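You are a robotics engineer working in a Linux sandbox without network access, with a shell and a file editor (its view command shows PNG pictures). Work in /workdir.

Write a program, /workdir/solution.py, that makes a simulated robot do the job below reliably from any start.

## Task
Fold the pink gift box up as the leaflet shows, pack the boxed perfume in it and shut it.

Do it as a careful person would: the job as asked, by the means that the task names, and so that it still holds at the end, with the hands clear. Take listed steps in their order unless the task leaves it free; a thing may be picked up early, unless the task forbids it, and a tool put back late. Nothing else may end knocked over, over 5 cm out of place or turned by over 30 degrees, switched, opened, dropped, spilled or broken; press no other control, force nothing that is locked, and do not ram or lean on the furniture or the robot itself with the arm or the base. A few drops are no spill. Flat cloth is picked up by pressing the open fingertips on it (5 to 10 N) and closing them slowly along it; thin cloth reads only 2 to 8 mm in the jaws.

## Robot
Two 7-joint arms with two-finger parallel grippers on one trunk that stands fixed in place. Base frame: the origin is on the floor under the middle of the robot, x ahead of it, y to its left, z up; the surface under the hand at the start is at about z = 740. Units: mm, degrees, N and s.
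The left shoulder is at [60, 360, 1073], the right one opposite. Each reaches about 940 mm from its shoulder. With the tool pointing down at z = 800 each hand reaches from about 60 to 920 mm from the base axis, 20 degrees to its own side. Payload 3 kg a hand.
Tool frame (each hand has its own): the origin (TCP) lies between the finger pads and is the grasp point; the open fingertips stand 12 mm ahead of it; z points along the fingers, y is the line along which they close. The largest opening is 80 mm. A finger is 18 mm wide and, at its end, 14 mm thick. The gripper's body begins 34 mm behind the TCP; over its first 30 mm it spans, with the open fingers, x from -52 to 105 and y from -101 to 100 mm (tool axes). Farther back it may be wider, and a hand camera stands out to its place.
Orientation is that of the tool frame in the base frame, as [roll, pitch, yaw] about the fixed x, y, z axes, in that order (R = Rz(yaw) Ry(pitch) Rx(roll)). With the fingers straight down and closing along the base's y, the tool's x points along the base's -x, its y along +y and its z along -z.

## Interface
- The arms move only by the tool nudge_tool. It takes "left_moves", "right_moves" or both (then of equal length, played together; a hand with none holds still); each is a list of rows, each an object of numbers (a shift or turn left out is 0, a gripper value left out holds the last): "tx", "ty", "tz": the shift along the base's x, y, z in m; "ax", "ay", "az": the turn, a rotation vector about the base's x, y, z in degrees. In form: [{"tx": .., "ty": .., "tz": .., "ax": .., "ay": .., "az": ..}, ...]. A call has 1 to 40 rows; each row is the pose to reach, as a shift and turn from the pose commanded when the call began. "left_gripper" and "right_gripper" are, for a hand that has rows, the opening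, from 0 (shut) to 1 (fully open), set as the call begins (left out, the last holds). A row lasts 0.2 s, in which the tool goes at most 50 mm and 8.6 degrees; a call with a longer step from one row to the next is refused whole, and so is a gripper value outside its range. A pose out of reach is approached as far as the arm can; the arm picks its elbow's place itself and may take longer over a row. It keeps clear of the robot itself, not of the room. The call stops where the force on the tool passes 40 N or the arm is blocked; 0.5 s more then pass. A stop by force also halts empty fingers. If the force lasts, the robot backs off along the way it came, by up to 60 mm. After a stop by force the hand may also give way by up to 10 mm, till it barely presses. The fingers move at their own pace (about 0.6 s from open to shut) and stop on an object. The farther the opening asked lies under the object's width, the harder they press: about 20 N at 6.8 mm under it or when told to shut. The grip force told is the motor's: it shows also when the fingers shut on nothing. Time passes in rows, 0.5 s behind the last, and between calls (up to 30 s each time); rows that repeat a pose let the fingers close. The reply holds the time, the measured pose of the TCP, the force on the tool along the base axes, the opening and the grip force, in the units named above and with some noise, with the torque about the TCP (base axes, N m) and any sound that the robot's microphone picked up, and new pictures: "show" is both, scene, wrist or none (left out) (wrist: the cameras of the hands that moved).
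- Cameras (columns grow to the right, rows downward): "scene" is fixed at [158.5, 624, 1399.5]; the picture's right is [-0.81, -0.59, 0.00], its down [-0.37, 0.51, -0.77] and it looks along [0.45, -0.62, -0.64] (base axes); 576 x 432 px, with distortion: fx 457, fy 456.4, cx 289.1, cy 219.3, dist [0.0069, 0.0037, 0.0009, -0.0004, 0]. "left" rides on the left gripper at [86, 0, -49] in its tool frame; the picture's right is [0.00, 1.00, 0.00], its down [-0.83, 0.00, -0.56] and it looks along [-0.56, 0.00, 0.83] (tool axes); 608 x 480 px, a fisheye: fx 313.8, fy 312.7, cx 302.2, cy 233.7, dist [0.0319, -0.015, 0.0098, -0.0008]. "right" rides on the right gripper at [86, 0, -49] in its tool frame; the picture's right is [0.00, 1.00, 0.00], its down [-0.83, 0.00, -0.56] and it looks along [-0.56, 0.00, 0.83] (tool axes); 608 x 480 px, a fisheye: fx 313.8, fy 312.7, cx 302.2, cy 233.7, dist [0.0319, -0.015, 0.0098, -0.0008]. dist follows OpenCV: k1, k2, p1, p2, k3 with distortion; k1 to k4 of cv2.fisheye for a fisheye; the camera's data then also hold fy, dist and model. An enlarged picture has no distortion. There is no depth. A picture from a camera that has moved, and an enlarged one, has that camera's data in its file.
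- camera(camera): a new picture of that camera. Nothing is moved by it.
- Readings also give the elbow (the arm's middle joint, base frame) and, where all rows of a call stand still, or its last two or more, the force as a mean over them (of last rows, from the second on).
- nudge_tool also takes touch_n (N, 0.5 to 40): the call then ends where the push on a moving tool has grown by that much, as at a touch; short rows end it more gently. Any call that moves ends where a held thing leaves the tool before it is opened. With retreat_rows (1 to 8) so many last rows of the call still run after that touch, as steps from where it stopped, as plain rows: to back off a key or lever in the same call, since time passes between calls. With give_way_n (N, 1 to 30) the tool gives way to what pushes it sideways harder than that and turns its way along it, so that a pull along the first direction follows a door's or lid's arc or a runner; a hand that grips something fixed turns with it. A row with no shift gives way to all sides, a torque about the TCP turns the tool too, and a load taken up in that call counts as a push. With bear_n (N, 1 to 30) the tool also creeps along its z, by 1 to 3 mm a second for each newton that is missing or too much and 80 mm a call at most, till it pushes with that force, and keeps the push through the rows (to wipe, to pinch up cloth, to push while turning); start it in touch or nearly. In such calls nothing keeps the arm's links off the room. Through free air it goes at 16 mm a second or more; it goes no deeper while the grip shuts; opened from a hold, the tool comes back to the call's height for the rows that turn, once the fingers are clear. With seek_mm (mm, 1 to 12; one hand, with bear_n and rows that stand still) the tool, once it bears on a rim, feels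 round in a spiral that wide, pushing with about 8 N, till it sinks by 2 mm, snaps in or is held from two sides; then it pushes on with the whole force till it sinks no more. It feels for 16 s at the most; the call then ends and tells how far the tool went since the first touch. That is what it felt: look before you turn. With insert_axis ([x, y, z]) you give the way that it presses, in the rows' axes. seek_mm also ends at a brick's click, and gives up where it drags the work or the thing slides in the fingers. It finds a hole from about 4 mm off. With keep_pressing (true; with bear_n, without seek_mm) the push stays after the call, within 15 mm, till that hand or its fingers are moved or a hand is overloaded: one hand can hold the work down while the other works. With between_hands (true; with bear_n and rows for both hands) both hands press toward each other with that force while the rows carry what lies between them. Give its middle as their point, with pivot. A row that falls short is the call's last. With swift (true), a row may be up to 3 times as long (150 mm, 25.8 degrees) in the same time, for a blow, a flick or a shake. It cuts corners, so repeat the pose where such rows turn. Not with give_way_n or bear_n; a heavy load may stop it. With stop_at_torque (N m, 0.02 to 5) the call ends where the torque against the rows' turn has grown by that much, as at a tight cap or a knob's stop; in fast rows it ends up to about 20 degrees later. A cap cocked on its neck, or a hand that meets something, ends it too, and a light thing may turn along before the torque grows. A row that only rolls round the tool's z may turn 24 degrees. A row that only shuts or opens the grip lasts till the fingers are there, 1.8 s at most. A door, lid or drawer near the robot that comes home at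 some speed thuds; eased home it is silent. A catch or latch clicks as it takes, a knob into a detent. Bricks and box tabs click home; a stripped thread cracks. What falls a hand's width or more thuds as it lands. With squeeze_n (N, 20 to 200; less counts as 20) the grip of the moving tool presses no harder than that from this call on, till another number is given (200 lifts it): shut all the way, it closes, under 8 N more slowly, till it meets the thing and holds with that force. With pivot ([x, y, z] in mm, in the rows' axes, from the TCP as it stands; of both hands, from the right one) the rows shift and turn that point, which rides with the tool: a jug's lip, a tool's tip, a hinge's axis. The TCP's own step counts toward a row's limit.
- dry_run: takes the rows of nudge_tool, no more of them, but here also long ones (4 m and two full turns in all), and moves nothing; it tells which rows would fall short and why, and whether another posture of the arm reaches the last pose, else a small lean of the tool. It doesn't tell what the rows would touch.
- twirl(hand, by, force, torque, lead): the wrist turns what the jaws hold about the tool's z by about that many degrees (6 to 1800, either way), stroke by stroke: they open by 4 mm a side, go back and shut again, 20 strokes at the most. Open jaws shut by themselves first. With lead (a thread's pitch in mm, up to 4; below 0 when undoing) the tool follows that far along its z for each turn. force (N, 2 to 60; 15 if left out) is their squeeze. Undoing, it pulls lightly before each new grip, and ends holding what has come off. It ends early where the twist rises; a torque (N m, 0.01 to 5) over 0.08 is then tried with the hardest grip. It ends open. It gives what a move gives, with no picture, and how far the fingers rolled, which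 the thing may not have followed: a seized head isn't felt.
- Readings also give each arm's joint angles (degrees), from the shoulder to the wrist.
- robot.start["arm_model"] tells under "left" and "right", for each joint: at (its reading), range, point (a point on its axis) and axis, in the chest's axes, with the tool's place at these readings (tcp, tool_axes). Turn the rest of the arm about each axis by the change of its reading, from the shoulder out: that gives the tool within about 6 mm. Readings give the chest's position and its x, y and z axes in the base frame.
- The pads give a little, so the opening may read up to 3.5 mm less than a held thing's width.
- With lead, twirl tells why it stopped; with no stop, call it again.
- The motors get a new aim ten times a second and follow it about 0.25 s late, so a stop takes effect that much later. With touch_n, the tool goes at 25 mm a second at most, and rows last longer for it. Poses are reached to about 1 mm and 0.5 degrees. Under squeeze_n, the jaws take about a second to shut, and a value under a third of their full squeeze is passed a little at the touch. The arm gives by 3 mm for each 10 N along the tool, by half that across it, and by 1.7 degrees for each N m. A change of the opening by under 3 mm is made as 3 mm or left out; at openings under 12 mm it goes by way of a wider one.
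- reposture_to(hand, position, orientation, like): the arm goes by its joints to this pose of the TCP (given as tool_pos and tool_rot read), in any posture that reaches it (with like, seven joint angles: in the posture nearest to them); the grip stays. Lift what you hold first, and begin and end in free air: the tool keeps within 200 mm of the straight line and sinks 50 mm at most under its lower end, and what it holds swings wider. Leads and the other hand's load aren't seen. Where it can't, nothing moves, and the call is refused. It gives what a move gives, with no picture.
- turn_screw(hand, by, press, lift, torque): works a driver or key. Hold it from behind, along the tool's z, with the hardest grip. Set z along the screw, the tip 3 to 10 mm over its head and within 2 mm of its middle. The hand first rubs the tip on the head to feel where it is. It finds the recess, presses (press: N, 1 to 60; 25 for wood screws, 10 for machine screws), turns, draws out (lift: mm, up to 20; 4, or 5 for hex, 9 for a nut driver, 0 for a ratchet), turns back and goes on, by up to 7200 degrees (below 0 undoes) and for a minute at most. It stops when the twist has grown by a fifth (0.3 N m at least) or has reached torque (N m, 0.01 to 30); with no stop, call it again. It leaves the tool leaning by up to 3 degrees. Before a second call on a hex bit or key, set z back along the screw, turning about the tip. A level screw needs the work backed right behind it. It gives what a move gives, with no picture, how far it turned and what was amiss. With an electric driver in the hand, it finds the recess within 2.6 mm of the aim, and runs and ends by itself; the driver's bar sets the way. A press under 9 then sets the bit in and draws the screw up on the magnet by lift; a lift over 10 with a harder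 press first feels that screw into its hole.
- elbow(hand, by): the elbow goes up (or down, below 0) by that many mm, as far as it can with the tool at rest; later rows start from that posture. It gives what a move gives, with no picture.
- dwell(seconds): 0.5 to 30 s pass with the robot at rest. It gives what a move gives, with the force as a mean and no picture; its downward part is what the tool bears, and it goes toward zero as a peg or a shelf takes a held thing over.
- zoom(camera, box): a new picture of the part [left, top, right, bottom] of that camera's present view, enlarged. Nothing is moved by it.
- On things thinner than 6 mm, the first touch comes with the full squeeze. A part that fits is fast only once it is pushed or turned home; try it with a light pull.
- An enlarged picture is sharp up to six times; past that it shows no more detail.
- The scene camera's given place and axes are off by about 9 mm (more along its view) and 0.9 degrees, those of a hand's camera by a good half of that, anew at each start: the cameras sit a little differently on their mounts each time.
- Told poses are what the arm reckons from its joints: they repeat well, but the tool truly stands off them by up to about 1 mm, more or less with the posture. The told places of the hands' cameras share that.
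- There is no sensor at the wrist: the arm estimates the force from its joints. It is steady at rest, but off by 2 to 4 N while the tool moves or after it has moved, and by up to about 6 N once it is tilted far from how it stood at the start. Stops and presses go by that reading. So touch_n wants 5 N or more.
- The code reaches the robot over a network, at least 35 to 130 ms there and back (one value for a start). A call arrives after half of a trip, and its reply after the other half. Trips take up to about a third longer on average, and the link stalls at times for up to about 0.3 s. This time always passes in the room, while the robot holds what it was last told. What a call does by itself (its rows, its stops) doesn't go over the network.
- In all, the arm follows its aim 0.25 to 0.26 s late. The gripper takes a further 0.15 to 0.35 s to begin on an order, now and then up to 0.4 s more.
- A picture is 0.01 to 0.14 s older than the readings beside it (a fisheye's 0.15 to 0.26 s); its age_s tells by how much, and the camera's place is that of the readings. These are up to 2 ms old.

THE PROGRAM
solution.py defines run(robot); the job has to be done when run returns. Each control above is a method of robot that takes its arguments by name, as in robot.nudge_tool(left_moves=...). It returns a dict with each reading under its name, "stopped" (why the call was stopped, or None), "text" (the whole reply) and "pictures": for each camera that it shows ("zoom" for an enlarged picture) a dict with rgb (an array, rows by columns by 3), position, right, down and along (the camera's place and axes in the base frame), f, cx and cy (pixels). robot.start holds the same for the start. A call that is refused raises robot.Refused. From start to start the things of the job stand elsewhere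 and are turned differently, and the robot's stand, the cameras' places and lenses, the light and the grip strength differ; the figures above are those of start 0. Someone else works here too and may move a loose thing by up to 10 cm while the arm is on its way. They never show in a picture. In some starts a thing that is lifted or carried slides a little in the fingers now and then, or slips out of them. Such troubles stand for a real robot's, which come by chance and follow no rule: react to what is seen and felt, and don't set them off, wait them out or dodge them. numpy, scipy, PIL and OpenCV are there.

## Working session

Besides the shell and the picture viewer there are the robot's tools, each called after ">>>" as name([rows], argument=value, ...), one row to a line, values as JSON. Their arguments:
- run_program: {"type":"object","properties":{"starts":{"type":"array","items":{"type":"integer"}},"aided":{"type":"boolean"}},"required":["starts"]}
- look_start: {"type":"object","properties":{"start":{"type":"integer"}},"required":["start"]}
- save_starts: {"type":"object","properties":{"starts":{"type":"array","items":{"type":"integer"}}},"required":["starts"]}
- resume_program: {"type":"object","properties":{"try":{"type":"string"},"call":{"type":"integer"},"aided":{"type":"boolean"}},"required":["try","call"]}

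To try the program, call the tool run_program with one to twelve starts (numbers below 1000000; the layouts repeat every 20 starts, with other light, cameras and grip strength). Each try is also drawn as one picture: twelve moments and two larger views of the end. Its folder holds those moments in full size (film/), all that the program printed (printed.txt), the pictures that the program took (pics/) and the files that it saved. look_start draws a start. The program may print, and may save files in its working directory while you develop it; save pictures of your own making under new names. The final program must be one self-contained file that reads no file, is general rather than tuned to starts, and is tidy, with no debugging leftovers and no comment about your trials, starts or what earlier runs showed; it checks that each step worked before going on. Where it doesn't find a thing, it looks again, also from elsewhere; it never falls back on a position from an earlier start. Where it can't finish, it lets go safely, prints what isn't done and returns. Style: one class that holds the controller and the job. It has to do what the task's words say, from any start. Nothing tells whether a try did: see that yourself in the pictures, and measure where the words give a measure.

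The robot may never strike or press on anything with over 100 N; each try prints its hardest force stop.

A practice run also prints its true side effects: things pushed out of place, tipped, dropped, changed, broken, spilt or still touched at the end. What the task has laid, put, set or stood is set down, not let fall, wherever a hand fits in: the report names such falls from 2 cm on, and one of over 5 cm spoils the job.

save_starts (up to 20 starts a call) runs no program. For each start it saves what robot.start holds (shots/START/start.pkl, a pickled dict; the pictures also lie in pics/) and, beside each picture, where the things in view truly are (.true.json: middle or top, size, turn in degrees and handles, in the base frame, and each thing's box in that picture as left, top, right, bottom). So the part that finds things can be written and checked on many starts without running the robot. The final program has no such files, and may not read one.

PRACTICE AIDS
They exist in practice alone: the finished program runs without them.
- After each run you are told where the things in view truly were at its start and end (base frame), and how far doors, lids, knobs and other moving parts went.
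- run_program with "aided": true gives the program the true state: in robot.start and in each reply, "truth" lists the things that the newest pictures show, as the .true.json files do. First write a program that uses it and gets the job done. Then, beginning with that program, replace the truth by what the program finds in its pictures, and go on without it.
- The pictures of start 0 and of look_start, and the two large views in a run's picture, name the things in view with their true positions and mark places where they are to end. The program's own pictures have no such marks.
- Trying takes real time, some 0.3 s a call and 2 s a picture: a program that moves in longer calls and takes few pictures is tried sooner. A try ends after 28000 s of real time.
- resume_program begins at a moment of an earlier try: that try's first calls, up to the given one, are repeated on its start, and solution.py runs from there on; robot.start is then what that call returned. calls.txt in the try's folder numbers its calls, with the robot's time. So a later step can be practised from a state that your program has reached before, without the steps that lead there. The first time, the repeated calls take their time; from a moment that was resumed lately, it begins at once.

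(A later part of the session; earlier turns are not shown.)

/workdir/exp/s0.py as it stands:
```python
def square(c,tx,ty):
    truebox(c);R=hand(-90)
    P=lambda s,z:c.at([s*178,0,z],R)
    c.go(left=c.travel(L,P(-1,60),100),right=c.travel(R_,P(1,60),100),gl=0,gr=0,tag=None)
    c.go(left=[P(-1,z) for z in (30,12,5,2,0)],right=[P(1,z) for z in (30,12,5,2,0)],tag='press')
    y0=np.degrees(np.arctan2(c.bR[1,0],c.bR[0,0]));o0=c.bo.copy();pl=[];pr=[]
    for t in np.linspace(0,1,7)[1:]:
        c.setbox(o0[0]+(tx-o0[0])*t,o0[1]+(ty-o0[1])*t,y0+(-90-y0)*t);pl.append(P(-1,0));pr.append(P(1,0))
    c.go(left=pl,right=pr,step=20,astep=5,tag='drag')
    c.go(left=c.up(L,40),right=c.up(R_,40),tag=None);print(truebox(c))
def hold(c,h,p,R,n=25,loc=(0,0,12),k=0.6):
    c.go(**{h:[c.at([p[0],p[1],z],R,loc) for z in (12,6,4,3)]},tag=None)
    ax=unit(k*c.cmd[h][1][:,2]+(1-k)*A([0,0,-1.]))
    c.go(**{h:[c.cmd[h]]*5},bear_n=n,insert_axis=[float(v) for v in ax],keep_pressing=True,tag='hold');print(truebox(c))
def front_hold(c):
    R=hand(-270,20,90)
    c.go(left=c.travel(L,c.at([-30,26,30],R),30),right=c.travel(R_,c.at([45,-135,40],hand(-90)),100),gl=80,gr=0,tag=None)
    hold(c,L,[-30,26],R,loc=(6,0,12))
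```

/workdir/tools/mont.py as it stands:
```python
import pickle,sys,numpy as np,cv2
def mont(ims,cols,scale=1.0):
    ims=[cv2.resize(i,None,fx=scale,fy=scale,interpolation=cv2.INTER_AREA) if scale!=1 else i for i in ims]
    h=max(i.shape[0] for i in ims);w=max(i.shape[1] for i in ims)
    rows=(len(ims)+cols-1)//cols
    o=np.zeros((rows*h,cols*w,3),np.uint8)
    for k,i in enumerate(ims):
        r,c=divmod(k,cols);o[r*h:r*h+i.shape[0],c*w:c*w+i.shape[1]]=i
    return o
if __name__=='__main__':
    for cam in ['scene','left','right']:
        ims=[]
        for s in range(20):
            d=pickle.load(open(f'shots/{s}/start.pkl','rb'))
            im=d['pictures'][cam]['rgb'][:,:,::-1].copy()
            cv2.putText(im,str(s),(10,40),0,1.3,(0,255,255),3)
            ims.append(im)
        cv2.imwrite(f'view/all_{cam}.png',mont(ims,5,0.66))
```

```bash
cd /workdir && cat sim/model.py && cat sim/mock.py && cat sim/go.py
```

```text
"""My own rough model of the blank, hands and arms (from measurements), for offline planning."""
import numpy as np, pickle, cv2
from scipy.spatial import ConvexHull
from scipy.spatial.transform import Rotation as Rot
A=np.array
T=3.0
def rect(x0,x1,y0,y1): return [(x0,y0),(x1,y0),(x1,y1),(x0,y1)]
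def mir(p,sx=1,sy=1): return [(x*sx,y*sy) for x,y in p]
EAR=[(85,57),(131,57),(135,61),(135,94),(110,107.5),(85,109.5)]
WING=[(77,114.5),(87,116),(97,122),(107,133),(116,146),(124,160),(124,194),(77,210)]
TUCK=[(-72,216.6),(72,216.6),(72,247),(70,256),(63,264),(52,268),(-52,268),(-63,264),(-70,256),(-72,247)]
# name: parent, pivot, axis, polygons, crease length
PAN={'base':(None,(0,0),None,[rect(-78.5,78.5,-54,54)]+[mir(r,s) for s in(1,-1) for r in (rect(83.6,88,-54,54),rect(78.5,83.6,-17,17),rect(78.5,83.6,39.5,54),rect(78.5,83.6,-54,-39.5))],0),
 'front wall':('base',(0,-54),(-1,0,0),[rect(-85,-11,-112,-54),rect(11,85,-112,-54),rect(-11,11,-101,-54)],170),
 'back wall':('base',(0,54),(1,0,0),[rect(-85,85,54,111.9)],170),
 'lid':('back wall',(0,111.9),(1,0,0),[rect(-77,77,111.9,216.6)],154),
 'tuck flap':('lid',(0,216.6),(1,0,0),[TUCK],144)}
for n,s in (('left',-1),('right',1)):
    ax=(0,-s,0)
    PAN[n+' front ear']=('front wall',(85*s,-83),ax,[mir(EAR,s,-1)],52)
    PAN[n+' back ear']=('back wall',(85*s,83),ax,[mir(EAR,s)],52)
    PAN[n+' outer wall']=('base',(88.3*s,0),ax,[mir(rect(88.3,146.3,-55,55),s)],108)
    PAN[n+' wall top']=(n+' outer wall',(146.3*s,0),ax,[mir(rect(146.3,153.05,-51,51),s)],102)
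    PAN[n+' inner wall']=(n+' wall top',(153.05*s,0),ax,[mir([(153.05,-51),(209,-48),(209,48),(153.05,51)],s)],102)
    PAN[n+' lid wing']=('lid',(77*s,163),ax,[mir(WING,s)],95)
def prism(p,z0=-T/2,z1=T/2): return A([(x,y,z) for x,y in p for z in (z0,z1)],float)
def box(x0,x1,y0,y1,z0,z1): return prism(rect(x0,x1,y0,y1),z0,z1)
def cyl(r,z0,z1,n=12): return prism([(r*np.cos(a),r*np.sin(a)) for a in np.arange(n)*2*np.pi/n],z0,z1)
def caps(a,b,r):
    d=A([(np.cos(u)*np.cos(v),np.sin(u)*np.cos(v),np.sin(v)) for u in np.arange(8)*np.pi/4 for v in (-1.1,-0.4,0.4,1.1)])*r*1.05
    return np.vstack([d+a,d+b])
def roty(d): return Rot.from_euler('y',d,degrees=True).as_matrix()
HAND={'body':np.vstack([box(-16,16,-94,94,-34,-35),box(-20,20,-101,100,-44,-45),box(-25,25,-101,100,-90,-107)]),
      'housing':box(-52,-29,-14,14,-44,-83),
      'camera':box(-13,13,-14,14,-22,3)@roty(-34).T+A([86,0,-49]),
      'stalk':np.vstack([box(24,26,-6,6,-90,-101),box(80,82,-6,6,-70,-81)]),
      'flange':cyl(32,-90,-113),'link7':cyl(45,-113,-170),'pilot':box(-34,34,30,96,-113,-152),'cable':box(-12,12,-101,-40,-100,-126)}
FINGER={'pad':box(-8.7,8.7,0,9,-6.5,12),
        'tip':np.vstack([box(-8.75,8.75,9,13.5,-6.5,9),box(-6,6,9,13.3,11.9,12)]),
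        'shank':np.vstack([box(-8.75,8.75,6,14,-6.4,-6.5),box(-10.5,10.5,17,26,-24,-24.1)]),
        'root':box(-10.5,10.5,11,26,-24,-34)}
def panel_frames(ang):
    """rigid map (R,t) of each panel's flat coordinates into the box frame (z from the table)."""
    out={'base':(np.eye(3),A([0,0,T/2]))}
    def get(n):
        if n not in out:
            par,pv,ax,_,_=PAN[n];Rp,tp=get(par);r=Rot.from_rotvec(A(ax)*np.radians(ang.get(n,0))).as_matrix();p=A([*pv,0.])
            out[n]=(Rp@r,tp+Rp@(p-r@p))
        return out[n]
    for n in PAN: get(n)
    return out
class Arm:
    def __init__(s,m,chest=(0,0,1073)):
        s.at=A(m['at']);s.rng=A(m['range']);s.pt=A(m['point'])+chest;s.ax=A(m['axis']);s.ax/=np.linalg.norm(s.ax,axis=1)[:,None]
        s.tcp=A(m['tcp'])+chest;u,_,v=np.linalg.svd(A(m['tool_axes']).T);s.R=u@v
    def fk(s,q):
        R=np.eye(3);t=np.zeros(3);P=[];X=[];rs=Rot.from_rotvec(s.ax*np.radians(q-s.at)[:,None]).as_matrix()
        for i in range(7):
            P.append(R@s.pt[i]+t);X.append(R@s.ax[i]);t=t+R@(s.pt[i]-rs[i]@s.pt[i]);R=R@rs[i]
        return R@s.tcp+t,R@s.R,A(P),A(X)
    def ik(s,q,p,R,it=30):
        q=A(q,float).copy();lo,hi=s.rng.T
        for k in range(it):
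            p0,R0,P,X=s.fk(q);e=np.r_[(p-p0)/300,Rot.from_matrix(R@R0.T).as_rotvec()]
            J=np.vstack([np.cross(X,p0-P).T/300,X.T]);Ji=J.T@np.linalg.inv(J@J.T+1e-4*np.eye(6))
            g=np.radians(np.clip(lo+25-q,0,None)-np.clip(q-hi+25,0,None))*0.15;g[2]-=0.01*np.radians(q[2])
            dq=Ji@e+(np.eye(7)-Ji@J)@g*(k<it-4)
            q=np.clip(q+np.degrees(dq)*min(1,0.3/(np.abs(dq).max()+1e-9)),lo,hi)
            if np.linalg.norm(e)<3e-4 and np.abs(dq).max()<2e-3: break
        p0,R0,_,_=s.fk(q)
        return q,np.linalg.norm(p-p0),np.degrees(np.linalg.norm(Rot.from_matrix(R@R0.T).as_rotvec()))
    def capsules(s,q):
        p,R,P,X=s.fk(q);z=R[:,2];w=P[5];el=P[3];f=(w-el)/np.linalg.norm(w-el)
        return [(P[0],P[2],65),(el-X[3]*30,el+X[3]*30,62),(el,el+f*170,60),(el+f*170,w,42),(w-X[5]*45,w+X[5]*45,50),(w,p-z*207,52),(p-z*160,p-z*255,46)]
def render(solids,eye,at,size=(640,480),f=900):
    w,h=size;eye=A(eye,float);a=A(at)-eye;a=a/np.linalg.norm(a);r=np.cross(a,[0,0,1.]) if abs(a[2])<0.9999 else A([1.,0,0]);r/=np.linalg.norm(r);d=np.cross(a,r)
    C=np.stack([r,d,a]);img=np.full((h,w,3),235,np.uint8);zb=np.zeros((h,w),np.float32);idb=np.zeros((h,w),np.int32);light=A([0.3,-0.5,0.8])
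    for k,(V,col) in enumerate(solids):
        H=ConvexHull(V);Q=(V-eye)@C.T
        if Q[:,2].min()<20: continue
        uv=Q[:,:2]/Q[:,2:]*f+[w/2,h/2]
        for tri,eq in zip(H.simplices,H.equations):
            if eq[:3]@eye+eq[3]<=0: continue
            p=uv[tri];x0,y0=np.maximum(np.floor(p.min(0)).astype(int),0);x1,y1=np.minimum(np.ceil(p.max(0)).astype(int)+1,[w,h])
            if x1<=x0 or y1<=y0: continue
            m=np.zeros((y1-y0,x1-x0),np.uint8);cv2.fillConvexPoly(m,np.round((p-[x0,y0])*8).astype(np.int32),1,shift=3)
            n=C@eq[:3];dd=-(eq[:3]@eye+eq[3])
            iz=(n[0]*(np.arange(x0,x1)[None]-w/2)/f+n[1]*(np.arange(y0,y1)[:,None]-h/2)/f+n[2])/dd
            iz=np.clip(iz,1/Q[tri,2].max(),1/Q[tri,2].min())
            mm=(m>0)&(iz>zb[y0:y1,x0:x1]);zb[y0:y1,x0:x1][mm]=iz[mm]
            img[y0:y1,x0:x1][mm]=np.clip(A(col)*(0.72+0.3*eq[:3]@light),0,255);idb[y0:y1,x0:x1][mm]=hash(tuple(col))%100000+1
    e=np.zeros((h,w),bool);e[1:]|=idb[1:]!=idb[:-1];e[:,1:]|=idb[:,1:]!=idb[:,:-1];img[e]=img[e]//2
    return img
def blank_solids(ang,R=np.eye(3),o=np.zeros(3)):
    out=[]
    for i,(n,(Rp,tp)) in enumerate(panel_frames(ang).items()):
        for p in PAN[n][3]: out.append(((prism(p)@Rp.T+tp)@R.T+o,(170+i,150,250-i)))
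    return out
def hand_solids(p,R,g,col):
    out=[(V@R.T+p,(60,60,60+i) if n in('housing','camera','stalk') else tuple(c-i for c in col)) for i,(n,V) in enumerate(HAND.items())]
    for s in (1,-1):
        for n,V in FINGER.items(): out.append((((V+[0,g/2,0])*[1,s,1])@R.T+p,(40,40,40) if n=='pad' else (200,200,190)))
    return out
def segdist(a,b,c,d):
    t=np.linspace(0,1,12)[:,None];P=a+(b-a)*t;e=d-c;u=np.clip((P-c)@e/(e@e+1e-9),0,1)[:,None]
    return np.linalg.norm(P-c-u*e,axis=1).min()
import mujoco, numpy as np, pickle, json, sys, cv2, os
sys.path.insert(0,'/workdir/sim');sys.path.insert(0,'/workdir/tools')
from model import *
from mont import mont
class Refused(Exception): pass
PAR=dict(k=0.33/170,my=0.19/170,yld=12,set=0.65,tau=1.6,fric=0.003/170,mu_card=0.5,mu_table=0.38,mu_pad=1.0,mu_finger=0.7,dens=0.45,lo=-80,hi=175)
def vs(V): return ' '.join(f'{v:.6f}' for v in (A(V)/1000).ravel())
def build(P,perf):
    assets=[];cnt=[0]
    def geom(V,attr):
        V=A(V,float);lo,hi=V.min(0),V.max(0)
        if len(V)==8 and all(np.all((np.abs(v-lo)<1e-6)|(np.abs(v-hi)<1e-6)) for v in V): return f'<geom type="box" pos="{vs((lo+hi)/2)}" size="{vs((hi-lo)/2)}" {attr}/>'
        cnt[0]+=1;assets.append(f'<mesh name="m{cnt[0]}" vertex="{vs(V)}"/>');return f'<geom type="mesh" mesh="m{cnt[0]}" {attr}/>'
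    def body(n):
        par,pv,ax,polys,ln=PAN[n];p=A([*pv,0.]);pp=A([*PAN[par][1],0.]) if par else p
        s=f'<body name="{n}" pos="{vs(p-pp)}">'
        s+=f'<joint name="{n}" axis="{ax[0]} {ax[1]} 0" stiffness="{P["k"]*ln}" damping="{P["k"]*ln*0.02}" armature="1e-5" frictionloss="{P["fric"]*ln}" range="{P["lo"]} {P["hi"]}"/>' if par else '<freejoint name="base"/>'
        for q in polys: s+=geom(prism(q)-p,f'density="{P["dens"]/0.003}" friction="{P["mu_card"]}" contype="1" conaffinity="1"')
        return s+''.join(body(c) for c in PAN if PAN[c][0]==n)+'</body>'
    hands='';act=''
    for h,bit in (('left',2),('right',4)):
        at=f'contype="{bit}" conaffinity="{1+(6-bit)}" priority="2" mass="0"'
        hands+=f'<body name="{h}_t" mocap="true"><site name="{h}_t"/></body><body name="{h}" gravcomp="1"><joint type="free" name="{h}" damping="0"/><inertial pos="0 0 0" mass="2" diaginertia="0.02 0.02 0.02"/><site name="{h}"/>'
        for n,V in HAND.items(): hands+=geom(V,at+f' name="{h} {n}" friction="0.5"')
        for sg in (1,-1):
            hands+=f'<body name="{h}{sg}" gravcomp="1"><inertial pos="0 0 0" mass="0.3" diaginertia="1e-4 1e-4 1e-4"/><joint type="slide" name="{h}{sg}" axis="0 {sg} 0" damping="60"/>'
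            for n,V in FINGER.items(): hands+=geom((V*[1,sg,1]),at+f' name="{h} {n}{sg}" friction="{P["mu_pad"] if n=="pad" else P["mu_finger"]}"')
            hands+='</body>'
        hands+='</body>'
        for i in range(6):
            g=[0]*6;g[i]=1;kp,kv=(3500,150) if i<3 else (34,1.5)
            act+=f'<position site="{h}" refsite="{h}_t" gear="{" ".join(map(str,g))}" kp="{kp}" kv="{kv}"/>'
        act+=f'<position name="g{h}" joint="{h}1" kp="12000" forcerange="-40 40"/>'
    b=body('base')
    eq=''.join(f'<joint joint1="{h}1" joint2="{h}-1" solref="0.004 1" solimp="0.99 0.999 0.001"/>' for h in ('left','right'))
    return f'''<mujoco><option timestep="0.001" integrator="implicitfast" cone="elliptic" impratio="10"/><default><geom solref="0.003 1" solimp="0.98 0.999 0.0005"/></default><asset>{"".join(assets)}</asset><worldbody>
<geom name="table" type="plane" size="2 2 1" pos="0 0 0.74" friction="{P["mu_table"]}" priority="1" contype="1" conaffinity="1"/>{b}
<body name="perfume" pos="{vs(perf[:3])}" euler="0 0 {perf[3]}"><freejoint/><geom type="box" size="0.0525 0.0225 0.016" mass="0.1" friction="0.5"/></body>{hands}</worldbody><equality>{eq}</equality><actuator>{act}</actuator></mujoco>'''
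def wxyz(R): q=Rot.from_matrix(R).as_quat();return np.r_[q[3],q[:3]]
class Mock:
    Refused=Refused
    def __init__(s,start=0,pose=None,ang=None,**par):
        s.P=P={**PAR,**par};st=pickle.load(open(f'/workdir/shots/{start}/start.pkl','rb'));s.st=st
        pose=pose or json.load(open('/workdir/tools/poses.json'))[str(start)]
        pf=[t for c in ('scene','left','right') for t in json.load(open(f'/workdir/shots/{start}/pics/000_{c}.true.json'))['things'] if t['name']=='boxed perfume'][0]
        s.m=m=mujoco.MjModel.from_xml_string(build(P,[*pf['centre'],pf['yaw']]));s.d=d=mujoco.MjData(m)
        d.joint('base').qpos[:]=[pose[0]/1000,pose[1]/1000,0.7415,*wxyz(Rot.from_euler('z',pose[2],degrees=True).as_matrix())]
        s.names=[n for n in PAN if n!='base'];s.qi=A([m.joint(n).qposadr[0] for n in s.names]);s.peak=np.zeros(len(s.names));s.ji=A([m.joint(n).id for n in s.names]);s.ln=A([PAN[n][4] for n in s.names])
        for n,a in (ang or {}).items(): d.joint(n).qpos[0]=m.qpos_spring[m.joint(n).qposadr[0]]=np.radians(a);s.peak[s.names.index(n)]=abs(a)/P['set']+12
        s.cmd={};s.g={};s.gcur={};s.keep={};s.arm={};s.q={};s.sq={};s.lag={}
        for h in ('left','right'):
            s.cmd[h]=(A(st[h+'_tool_pos']),Rot.from_euler('xyz',st[h+'_tool_rot'],degrees=True).as_matrix());s.g[h]=s.gcur[h]=80.
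            d.joint(h).qpos[:]=[*s.cmd[h][0]/1000,*wxyz(s.cmd[h][1])];d.joint(h+'1').qpos[0]=d.joint(h+'-1').qpos[0]=0.04
            s.arm[h]=Arm(st['arm_model'][h]);s.q[h]=A(st[h+'_joint angles']);s.aim(h,*s.cmd[h])
        s.frames=[];s.warn={};s.ncall=0;s.film=False;s.armcheck=True;s.verbose=True
        s.run(0.1);s.start={**st,**s.reply(None)}
    def aim(s,h,p,R):
        i=s.m.body(h+'_t').mocapid[0];s.d.mocap_pos[i]=p/1000;s.d.mocap_quat[i]=wxyz(R)
    def pose(s,h): b=s.d.body(h);return b.xpos*1000,b.xmat.reshape(3,3).copy()
    def force(s,h):
        f=np.zeros(3);c6=np.zeros(6);root=s.m.body(h).id;d=s.d
        if not d.ncon: return f
        r=s.m.body_rootid[s.m.geom_bodyid[d.contact.geom]]==root
        for i in np.nonzero(r.any(1))[0]:
            mujoco.mj_contactForce(s.m,d,i,c6);f+=(d.contact.frame[i].reshape(3,3).T@c6[:3])*(1 if r[i,1] else -1)
        return f
    def run(s,t):
        m,d,P=s.m,s.d,s.P
        for _ in range(max(1,int(round(t/0.01)))):
            for h in s.g:
                s.gcur[h]+=np.clip(s.g[h]-s.gcur[h],-1.4,1.4);d.actuator('g'+h).ctrl[0]=s.gcur[h]/2000
            mujoco.mj_step(m,d,10)
            q=np.degrees(d.qpos[s.qi]);s.peak=np.maximum(s.peak,np.abs(q));y=P['yld'];el=y+(1-P['set'])*np.maximum(s.peak-y,0)
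            m.jnt_stiffness[s.ji]=P['my']*s.ln/np.radians(el);r=np.degrees(m.qpos_spring[s.qi])
            up=P['set']*(q-y);dn=np.where(r>0,np.minimum(q+1.3*y,r),np.minimum(r,P['set']*(q+y)))
            tg=np.where((up>r)&(q-r>y),up,np.where(r-q>y,np.minimum(dn,r),r))
            m.qpos_spring[s.qi]=np.radians(r+(tg-r)*0.01/P['tau'])
    def watch(s):
        m,d=s.m,s.d
        for g in d.contact.geom:
            n=[m.geom(i).name or m.body(m.geom_bodyid[i]).name for i in g]
            hb=[x.split(' ')[0] in('left','right') and x.split(' ')[1] in HAND for x in n]
            both=all(m.geom_contype[i]>1 for i in g)
            if any(hb) or both: s.warn.setdefault('touch '+' / '.join(n),'')
    def arms(s):
        if not s.armcheck: return
        for h in s.q:
            q,e,ea=s.arm[h].ik(s.q[h],*s.pose(h));s.q[h]=q;mg=np.minimum(q-s.arm[h].rng[:,0],s.arm[h].rng[:,1]-q)
            if e>2 or ea>1: s.warn[h+' unreachable']=f'{e:.0f} {ea:.0f} {q.round()}'
            elif mg.min()<4: s.warn[h+' near limit']=f'{q.round()}'
        C={h:s.arm[h].capsules(s.q[h]) for h in s.q}
        for h in s.q:
            p,R=s.pose(h);C[h]=C[h]+[(p+R@[0,-76,-66],p+R@[0,76,-66],30),(p+R@[0,60,-132],p+R@[0,0,-135],38),(p+R@[90,0,-57],p+R@[30,0,-92],17),(p+R@[-40,0,-56],p+R@[-40,0,-72],16)]
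        dm,i,j=min((segdist(a,b,c,e)-r-t,i,j) for i,(a,b,r) in enumerate(C['left']) for j,(c,e,t) in enumerate(C['right']))
        if dm<25 and dm<s.warn.get('arms close',(99,))[0]: s.warn['arms close']=(round(dm),i,j)
        for h in s.q:
            lo=min(min(a[2],b[2])-r for a,b,r in C[h][:7])-740
            if lo<25: s.warn[h+' arm low']=round(lo)
    def nudge_tool(s,left_moves=None,right_moves=None,left_gripper=None,right_gripper=None,show=None,touch_n=None,bear_n=None,insert_axis=None,keep_pressing=False,squeeze_n=None,swift=False,**kw):
        assert not kw,kw
        rows={h:r for h,r in (('left',left_moves),('right',right_moves)) if r};n=len(next(iter(rows.values())));assert 1<=n<=40 and all(len(r)==n for r in rows.values())
        path={}
        for h,g in (('left',left_gripper),('right',right_gripper)):
            if h in rows:
                if g is not None: s.g[h]=g*80
                s.keep.pop(h,None);p0,R0=s.cmd[h]
                path[h]=[(p0,R0)]+[(p0+1000*A([r.get(k,0) for k in('tx','ty','tz')]),Rot.from_rotvec([r.get(k,0) for k in('ax','ay','az')],degrees=True).as_matrix()@R0) for r in rows[h]]
                for a,b in zip(path[h],path[h][1:]):
                    if np.linalg.norm(a[0]-b[0])>50.01 or np.linalg.norm(Rot.from_matrix(b[1]@a[1].T).as_rotvec(degrees=True))>8.61: raise Refused('row too long')
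                if squeeze_n: s.m.actuator('g'+h).forcerange[:]=[-2*min(squeeze_n,70),2*min(squeeze_n,70)]
            elif h not in s.keep and np.linalg.norm(s.force(h))>3: s.cmd[h]=s.pose(h);s.aim(h,*s.cmd[h])
        f0={h:s.force(h) for h in rows};stop=None;off={h:np.zeros(3) for h in rows}
        def creep(h,ax,fn,dt): return ax*np.clip((fn+s.force(h)@ax)*2.0,-16,16)*dt
        def tick(dt):
            for h,(ax,fn) in s.keep.items(): s.cmd[h]=(s.cmd[h][0]+creep(h,ax,fn,dt),s.cmd[h][1]);s.aim(h,*s.cmd[h])
            s.run(dt)
        for i in range(n+(2 if bear_n else 0)):
            i0,i1=min(i,n),min(i+1,n)
            k=10 if not touch_n else max(10,int(max(np.linalg.norm(path[h][i1][0]-path[h][i0][0]) for h in rows)/25/0.02))
            for j in range(1,k+1):
                for h in rows:
                    a,b=path[h][i0],path[h][i1]
                    if bear_n: off[h]+=creep(h,A(insert_axis,float)/np.linalg.norm(insert_axis) if insert_axis is not None else a[1][:,2],bear_n,0.02)
                    s.cmd[h]=(a[0]+(b[0]-a[0])*j/k+off[h],Rot.from_rotvec(Rot.from_matrix(b[1]@a[1].T).as_rotvec()*j/k).as_matrix()@a[1]);s.aim(h,*s.cmd[h])
                tick(0.02)
                if j%2==0:
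                    for h in s.cmd:
                        f=s.force(h)
                        if np.linalg.norm(f)>40: stop=f'stopped in row {i+1} ({h} hand): the force on the tool passed its limit at 40 N';s.keep={}
                        elif touch_n and h in rows and np.linalg.norm(f-f0[h])>touch_n: stop=f'stopped in row {i+1} ({h} hand): the force on the tool changed by as much as was asked'
                if stop: break
            s.watch();s.arms()
            if s.film: s.snap(f'{s.ncall+1}.{i+1}')
            if stop: break
        if stop:
            for h in rows: s.cmd[h]=s.pose(h);s.aim(h,*s.cmd[h])
        elif keep_pressing:
            for h in rows: s.keep[h]=(A(insert_axis,float)/np.linalg.norm(insert_axis) if insert_axis is not None else s.cmd[h][1][:,2],bear_n)
        for _ in range(15): tick(0.02)
        s.d.time+=0.3
        return s.reply(stop)
    def angles(s): return dict(zip(s.names,np.degrees(s.d.qpos[s.qi])))
    def state(s):
        p,R=s.pose('base');return dict(ang=s.angles(),R=R,o=p-R@[0,0,T/2],hands={h:(*s.pose(h),s.d.joint(h+'1').qpos[0]*2000) for h in s.g},q=dict(s.q),perf=s.pose('perfume'))
    def snap(s,tag): s.frames.append((tag,s.state()))
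    def reply(s,stop):
        r={'stopped':stop,'clock':s.d.time,'text':'','pictures':{}};s.ncall+=1
        for h in s.g:
            p,R=s.pose(h);r[h+'_tool_pos']=list(p);r[h+'_tool_rot']=list(Rot.from_matrix(R).as_euler('xyz',degrees=True));r[h+'_wrist_force']=r[h+'_mean force']=list(s.force(h))
            r[h+'_opening']=round(s.d.joint(h+'1').qpos[0]*2000,1);r[h+'_joint angles']=list(s.q[h]);r[h+'_grasp_force']=abs(s.d.actuator('g'+h).force[0])/2
        p,R=s.pose('base');yaw=np.degrees(np.arctan2(R[1,0],R[0,0]))
        tr=[dict(name='pink gift box',centre=list(p),yaw=yaw,tilt=round(np.degrees(np.arccos(min(1,R[2,2])))))]
        for n,a in s.angles().items(): tr.append(dict(name='pink gift box '+n,now=a,pivot=list(s.d.body(n).xpos*1000)))
        p,R=s.pose('perfume');tr.append(dict(name='boxed perfume',centre=list(p),yaw=np.degrees(np.arctan2(R[1,0],R[0,0]))));r['truth']=tr
        if s.warn and s.verbose: print('    !!',s.warn)
        s.warn={}
        if not s.film: s.snap(str(s.ncall-1))
        return r
    def dwell(s,seconds): s.run(min(seconds,6));return s.reply(None)
    def camera(s,camera): return s.reply(None)
    def zoom(s,camera,box): return s.reply(None)
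    def save(s,f): pickle.dump(({k:getattr(s,k) for k in('cmd','g','gcur','keep','q','peak')},s.d.qpos.copy(),s.m.qpos_spring.copy(),s.d.time),open(f,'wb'))
    def load(s,f):
        a,q,sp,t=pickle.load(open(f,'rb'));s.__dict__.update(a);s.d.qpos[:]=q;s.m.qpos_spring[:]=sp;s.d.time=t
        for h in s.g: s.aim(h,*s.cmd[h])
        s.run(0.1);s.frames=[];s.ncall=0;s.start={**s.st,**s.reply(None)}
def draw(st,arm,az=-60,el=25,dist=800,size=(480,400),f=900,at=(0,0,50),arms=True):
    yaw=np.arctan2(st['R'][1,0],st['R'][0,0]);Rb=Rot.from_euler('z',yaw).as_matrix();o=A([*st['o'][:2],740])
    S=blank_solids(st['ang'],st['R'],st['o'])
    for h,col in (('left',(250,200,160)),('right',(170,240,190))):
        S+=hand_solids(*st['hands'][h],col)
        if arms: S+=[(caps(*c),tuple(x-20-i for x in col)) for i,c in enumerate(arm[h].capsules(st['q'][h])) if i>1]
    if 'perf' in st: S.append((box(-52.5,52.5,-22.5,22.5,-16,16)@st['perf'][1].T+st['perf'][0],(60,90,20)))
    S=[((V-o)@Rb,c) for V,c in S]+[(box(-330,330,-200,330,-5,-0.1),(150,200,220))]
    a,e=np.radians([az,el]);return render(S,A(at)+dist*A([np.cos(a)*np.cos(e),np.sin(a)*np.cos(e),np.sin(e)]),at,size,f)
def sheet(frames,arm,out,views=({},),cols=4,**kw):
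    ims=[]
    for tag,st in frames:
        for v in views:
            im=draw(st,arm,**{**kw,**v});cv2.putText(im,str(tag),(5,20),0,0.6,(0,0,200),2);ims.append(im)
    cv2.imwrite(out,mont(ims,cols))
import sys,time;sys.path.insert(0,'/workdir/sim')
from mock import *
def code(*files):
    g={};exec(compile(''.join(open('/workdir/'+f).read() for f in files),'sol','exec'),g);return g
```

```bash
cd /workdir && cat exp/e10.py exp/e11.py exp/e12.py; cat /tmp/t.py; cat tools/poses.json | head -c 1500
```

```text
def under(c,b,r=48):
    return fpose(c,-54-r*cosd(b)-1.5*sind(b),1.5+r*sind(b)-1.5*cosd(b),min(36,max(0,(b-12)*1.5)))
def run(robot):
    c=Ctl(robot);truebox(c)
    c.go(right=[fpose(c,-116,z) for z in (2,0.6)],tag=None)
    for y in (-112.3,-111,-109.5,-108,-106):
        c.go(right=[fpose(c,y,0.6)]*2,tag=f'push {y}');o=c.bo.copy();bR=c.bR.copy();print('     ',truebox(c),A(c.last['left_wrist_force']));c.bo=o;c.bR=bR
    c.go(right=[fpose(c,-116,0.6)],tag='back');print(truebox(c))
    for k in range(3):
        c.go(right=[fpose(c,-116,z) for z in (8,2,0.6)]+[fpose(c,-109.5,0.6)]*3,tag='pre')
        for aa in ([5,12],[22,32],[42]):
            c.go(right=[fpose(c,-54-55.5*cosd(a),0.6+55.5*sind(a)) for a in aa],tag='lift')
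        ok=c.now['front wall']['now']>35
        c.go(right=[fpose(c,-122,28)],tag='off');print(truebox(c))
        if ok: break
    c.go(right=[fpose(c,-120,4),under(c,5,52)],tag=None);a=5
    for top in (55,75,95,105,115):
        c.go(right=[under(c,b,52 if b<40 else 48) for b in np.linspace(a,top,(top-a)//10+2)],step=15,tag=f'fold {top}')
        a=max(17,top-55)
        c.go(right=[under(c,b) for b in np.linspace(top,a,5)],step=20,tag='off')
def run(robot):
    c=Ctl(robot);truebox(c)
    R=hand(-90,20,-90)
    def P(b,r=46): return c.at([50,-54-r*cosd(b)-1.5*sind(b),1.5+r*sind(b)-1.5*cosd(b)],R,(-8.7 if b<150 else 0,0,12))
    a=40
    for top,hold in ((128,0),(128,3),(128,8),(128,16),(128,30)):
        c.go(right=[P(b) for b in np.linspace(a,top,5)],step=30,tag=f'fold {top}')
        if hold: c.dwell(hold)
        a=60
        c.go(right=[P(b) for b in np.linspace(top,a,5)],step=30,tag='off')
    c.dwell(10)
def run(robot):
    c=Ctl(robot)
    square(c,505,180);front_hold(c)
    for name,R,loc,g,X in (('narrow',hand(-90),(-8.7,0,12),0,45),('back',hand(0),(0,-13.5,12),0,50)):
        P=lambda y,z:c.at([X,y,z],R,loc)
        c.go(right=[P(-125,25),P(-118,8),P(-117,2),P(-116,0.6+(g>0)*0.5)],gr=g,tag=None)
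        for pre in (5,3):
            z0=0.6+(g>0)*0.5;r=58.3-pre
            c.go(right=[P(-54-r,z0)]*3,tag=f'{name} {pre}')
            c.go(right=[P(-54-r*cosd(a),z0+r*sind(a)) for a in (4,8,12)],tag='lift')
            c.go(right=[c.cmd[R_]]*6,tag='wait')
            c.go(right=[P(-118,14),P(-118,3),P(-116,z0)],tag=None);print(truebox(c))
        c.go(right=P(-125,25),tag=None)
import sys;sys.path.insert(0,'/workdir/sim')
from go import *
m=Mock(0);code('exp/lib.py','exp/s0.py','exp/e12.py')['run'](m)
{"0": [532.216125098473, 153.25438946286025, -79.643568273105], "1": [475.73928966002165, 266.82471193967785, -88.4407776155882], "2": [395.79213721832224, 89.36853814476433, -117.76967301121917], "3": [446.95233561325847, 86.89911603407896, -54.82353585251141], "4": [484.8152201827021, 163.88547794718912, -66.90567544296968], "5": [533.6941578590378, 6.99960600360988, -115.68030190493356], "6": [367.48370551015546, 228.7397233183697, -74.1784238252294], "7": [430.94153563535417, 167.6211641581265, -133.52247009864257], "8": [445.79124158072875, 101.28766129017474, -71.92591520893693], "9": [587.3333248984657, 192.05874888853654, -87.66446960472756], "10": [516.8169054934476, 151.75540058560406, -43.64745784314989], "11": [493.2345890887989, 186.16245023240137, -82.52481274839576], "12": [471.7830883442984, 171.97861931946701, -40.88615991278266], "13": [387.1028335704037, 72.26064175349536, -86.33281642729732], "14": [426.07574835331553, 90.80713574833348, -113.07431977945383], "15": [437.8408365747712, 256.2807749507545, -54.624558169597364], "16": [496.06098959198107, 250.97555431996773, -137.78504055658442], "17": [596.9923179972452, 159.0235709168242, -85.41735087369156], "18": [427.7680648693108, 192.80913581998135, -121.78345173117246], "19": [394.21003919411083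, 106.35885278678899, -118.27390674267498]}
```

View /workdir/start0/pics/000_scene.png

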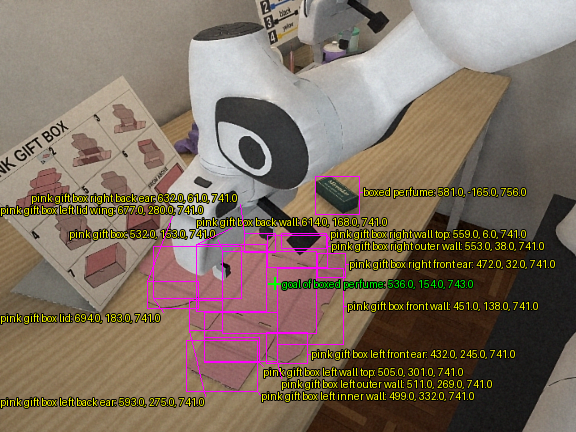

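View /workdir/view/ortho.png

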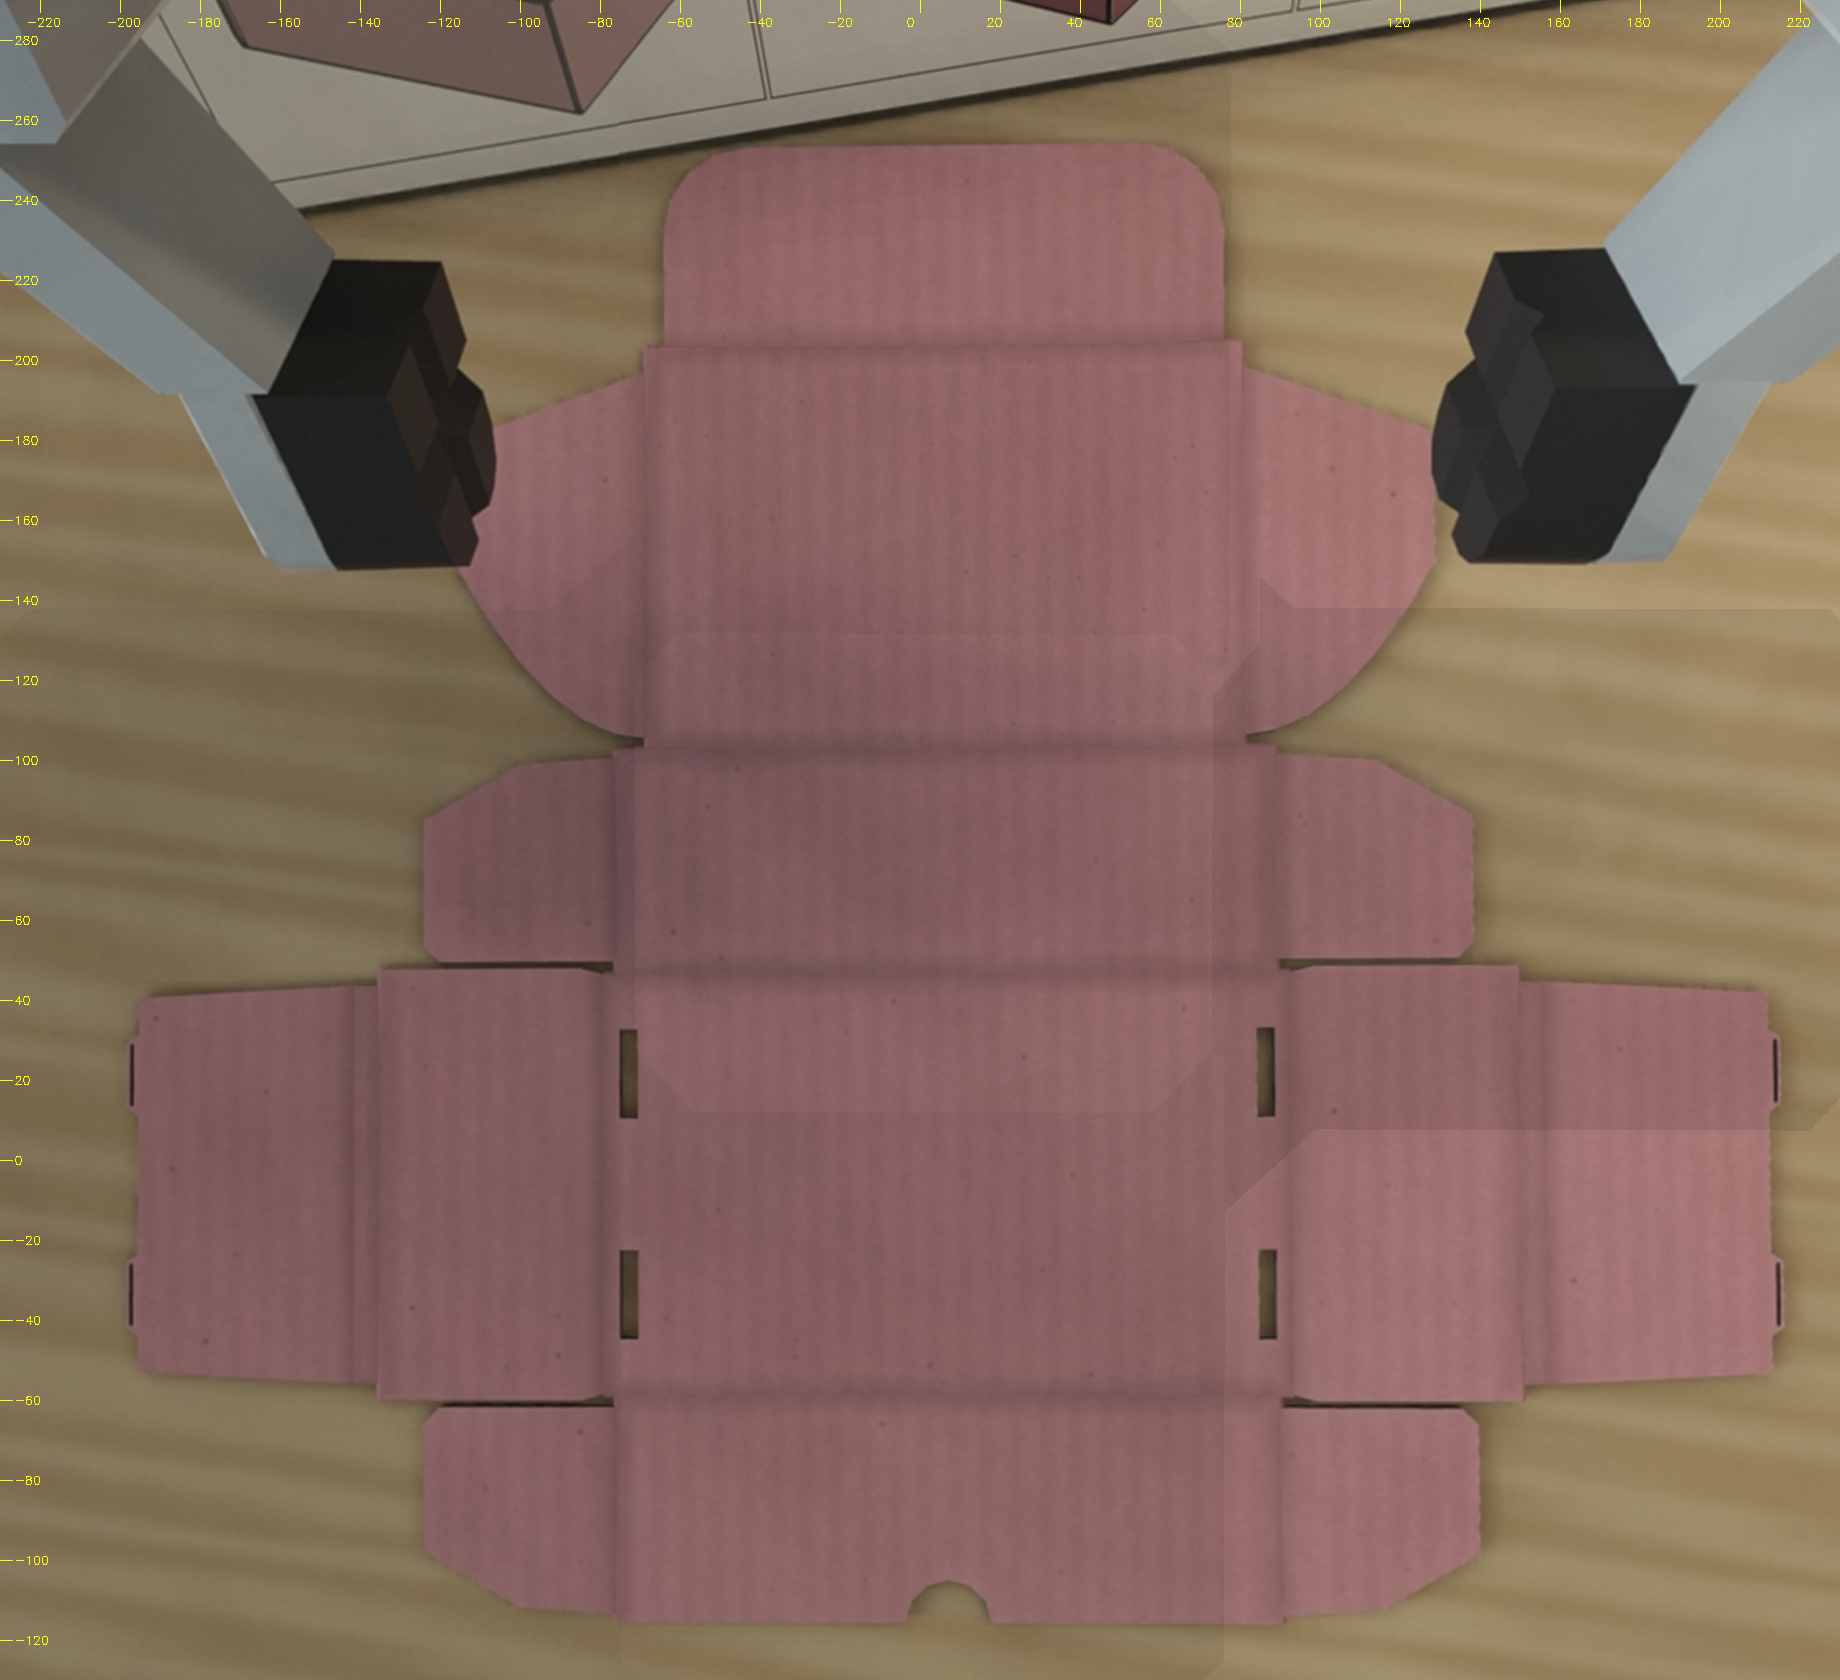

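```bash
cd /workdir && cat runs/018_start0/calls.txt | head -20; cat runs/017_start0/printed.txt | cut -c1-200 | head -40; ls runs/017_start0 runs/017_start0/film
```

```text
1 2.9 s nudge_tool
2 4.7 s nudge_tool
3 6.4 s nudge_tool
4 7.3 s nudge_tool
5 12.7 s nudge_tool
6 13.6 s nudge_tool
7 15.0 s nudge_tool
8 16.5 s nudge_tool
9 18.1 s nudge_tool
10 19.2 s nudge_tool
11 20.4 s nudge_tool
12 22.1 s nudge_tool
13 23.3 s nudge_tool
14 24.4 s nudge_tool
15 25.6 s nudge_tool
16 27.4 s nudge_tool
17 28.5 s nudge_tool
18 29.2 s nudge_tool
19 32.8 s nudge_tool
20 34.0 s nudge_tool
[1] fold 128 t=63 R p=49,-40,48 e=-0.6,-1.0,0.9 F=-0,-5,-1 o=0 | F=127 lo=1 | 519,169,741 -82 0
[2] off t=64 R p=50,-91,49 e=-0.0,-0.1,0.0 F=-1,-0,-2 o=0 | F=64 | 519,169,741 -82 0
[3] fold 128 t=66 R p=49,-40,48 e=-0.8,-0.9,0.6 F=-0,-3,0 o=0 | F=127 | 519,169,741 -82 0
[4] dwell t=70 L p=-29,30,17 e=0.0,0.0,0.0 F=0,1,17 o=80 R p=49,-40,47 e=-0.7,-0.4,0.3 F=-1,-4,0 o=0 | F=128 | 519,169,741 -82 0
[5] off t=71 R p=49,-91,50 e=-0.6,-0.3,0.6 F=1,0,0 o=0 | F=73 | 519,169,741 -82 0
[6] fold 128 t=73 R p=49,-40,48 e=-0.6,-0.6,0.6 F=0,-3,2 o=0 | F=127 | 519,169,741 -82 0
[7] dwell t=81 L p=-29,30,17 e=0.0,0.0,0.0 F=0,1,17 o=80 R p=49,-40,48 e=-0.6,-0.9,0.5 F=-0,-2,2 o=0 | F=127 | 519,169,741 -82 0
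[8] off t=83 R p=50,-90,49 e=0.0,0.4,0.0 F=2,-0,-2 o=0 | F=75 | 519,169,741 -82 0
[9] fold 128 t=84 R p=50,-41,47 e=-0.1,-1.5,0.4 F=1,-5,1 o=0 | F=127 | 519,169,741 -82 0
[10] dwell t=101 L p=-29,30,17 e=0.1,-0.0,0.0 F=0,1,17 o=80 R p=50,-39,48 e=-0.4,-0.3,0.5 F=0,-4,-0 o=0 | F=127 | 519,169,741 -82 0
[11] off t=102 R p=50,-90,49 e=-0.1,0.1,-0.2 F=1,1,1 o=0 | F=75 | 519,169,741 -82 0
[12] fold 128 t=104 R p=50,-40,47 e=-0.3,-1.0,0.4 F=1,-4,-1 o=0 | F=127 | 519,169,741 -82 0
[13] dwell t=135 L p=-29,30,17 e=0.1,-0.0,0.0 F=0,1,17 o=80 R p=50,-40,47 e=-0.3,-1.1,0.4 F=0,-3,-1 o=0 | F=127 | 519,169,741 -82 0
[14] off t=136 R p=50,-90,49 e=0.0,0.2,0.5 F=1,1,-1 o=0 | F=75 | 519,169,741 -82 0
[15] dwell t=147 L p=-29,30,17 e=0.1,-0.0,0.0 F=0,1,17 o=80 R p=50,-91,49 e=-0.1,-0.1,0.1 F=1,0,-1 o=0 | F=75 | 519,169,741 -82 0
runs/017_start0:
calls.txt
film
film.png
printed.txt
solution.py

runs/017_start0/film:
00_58s.png
01_63s.png
02_63s.png
03_70s.png
04_81s.png
05_81s.png
06_101s.png
07_101s.png
08_135s.png
09_147s.png
10_147s.png
11_147s.png
```

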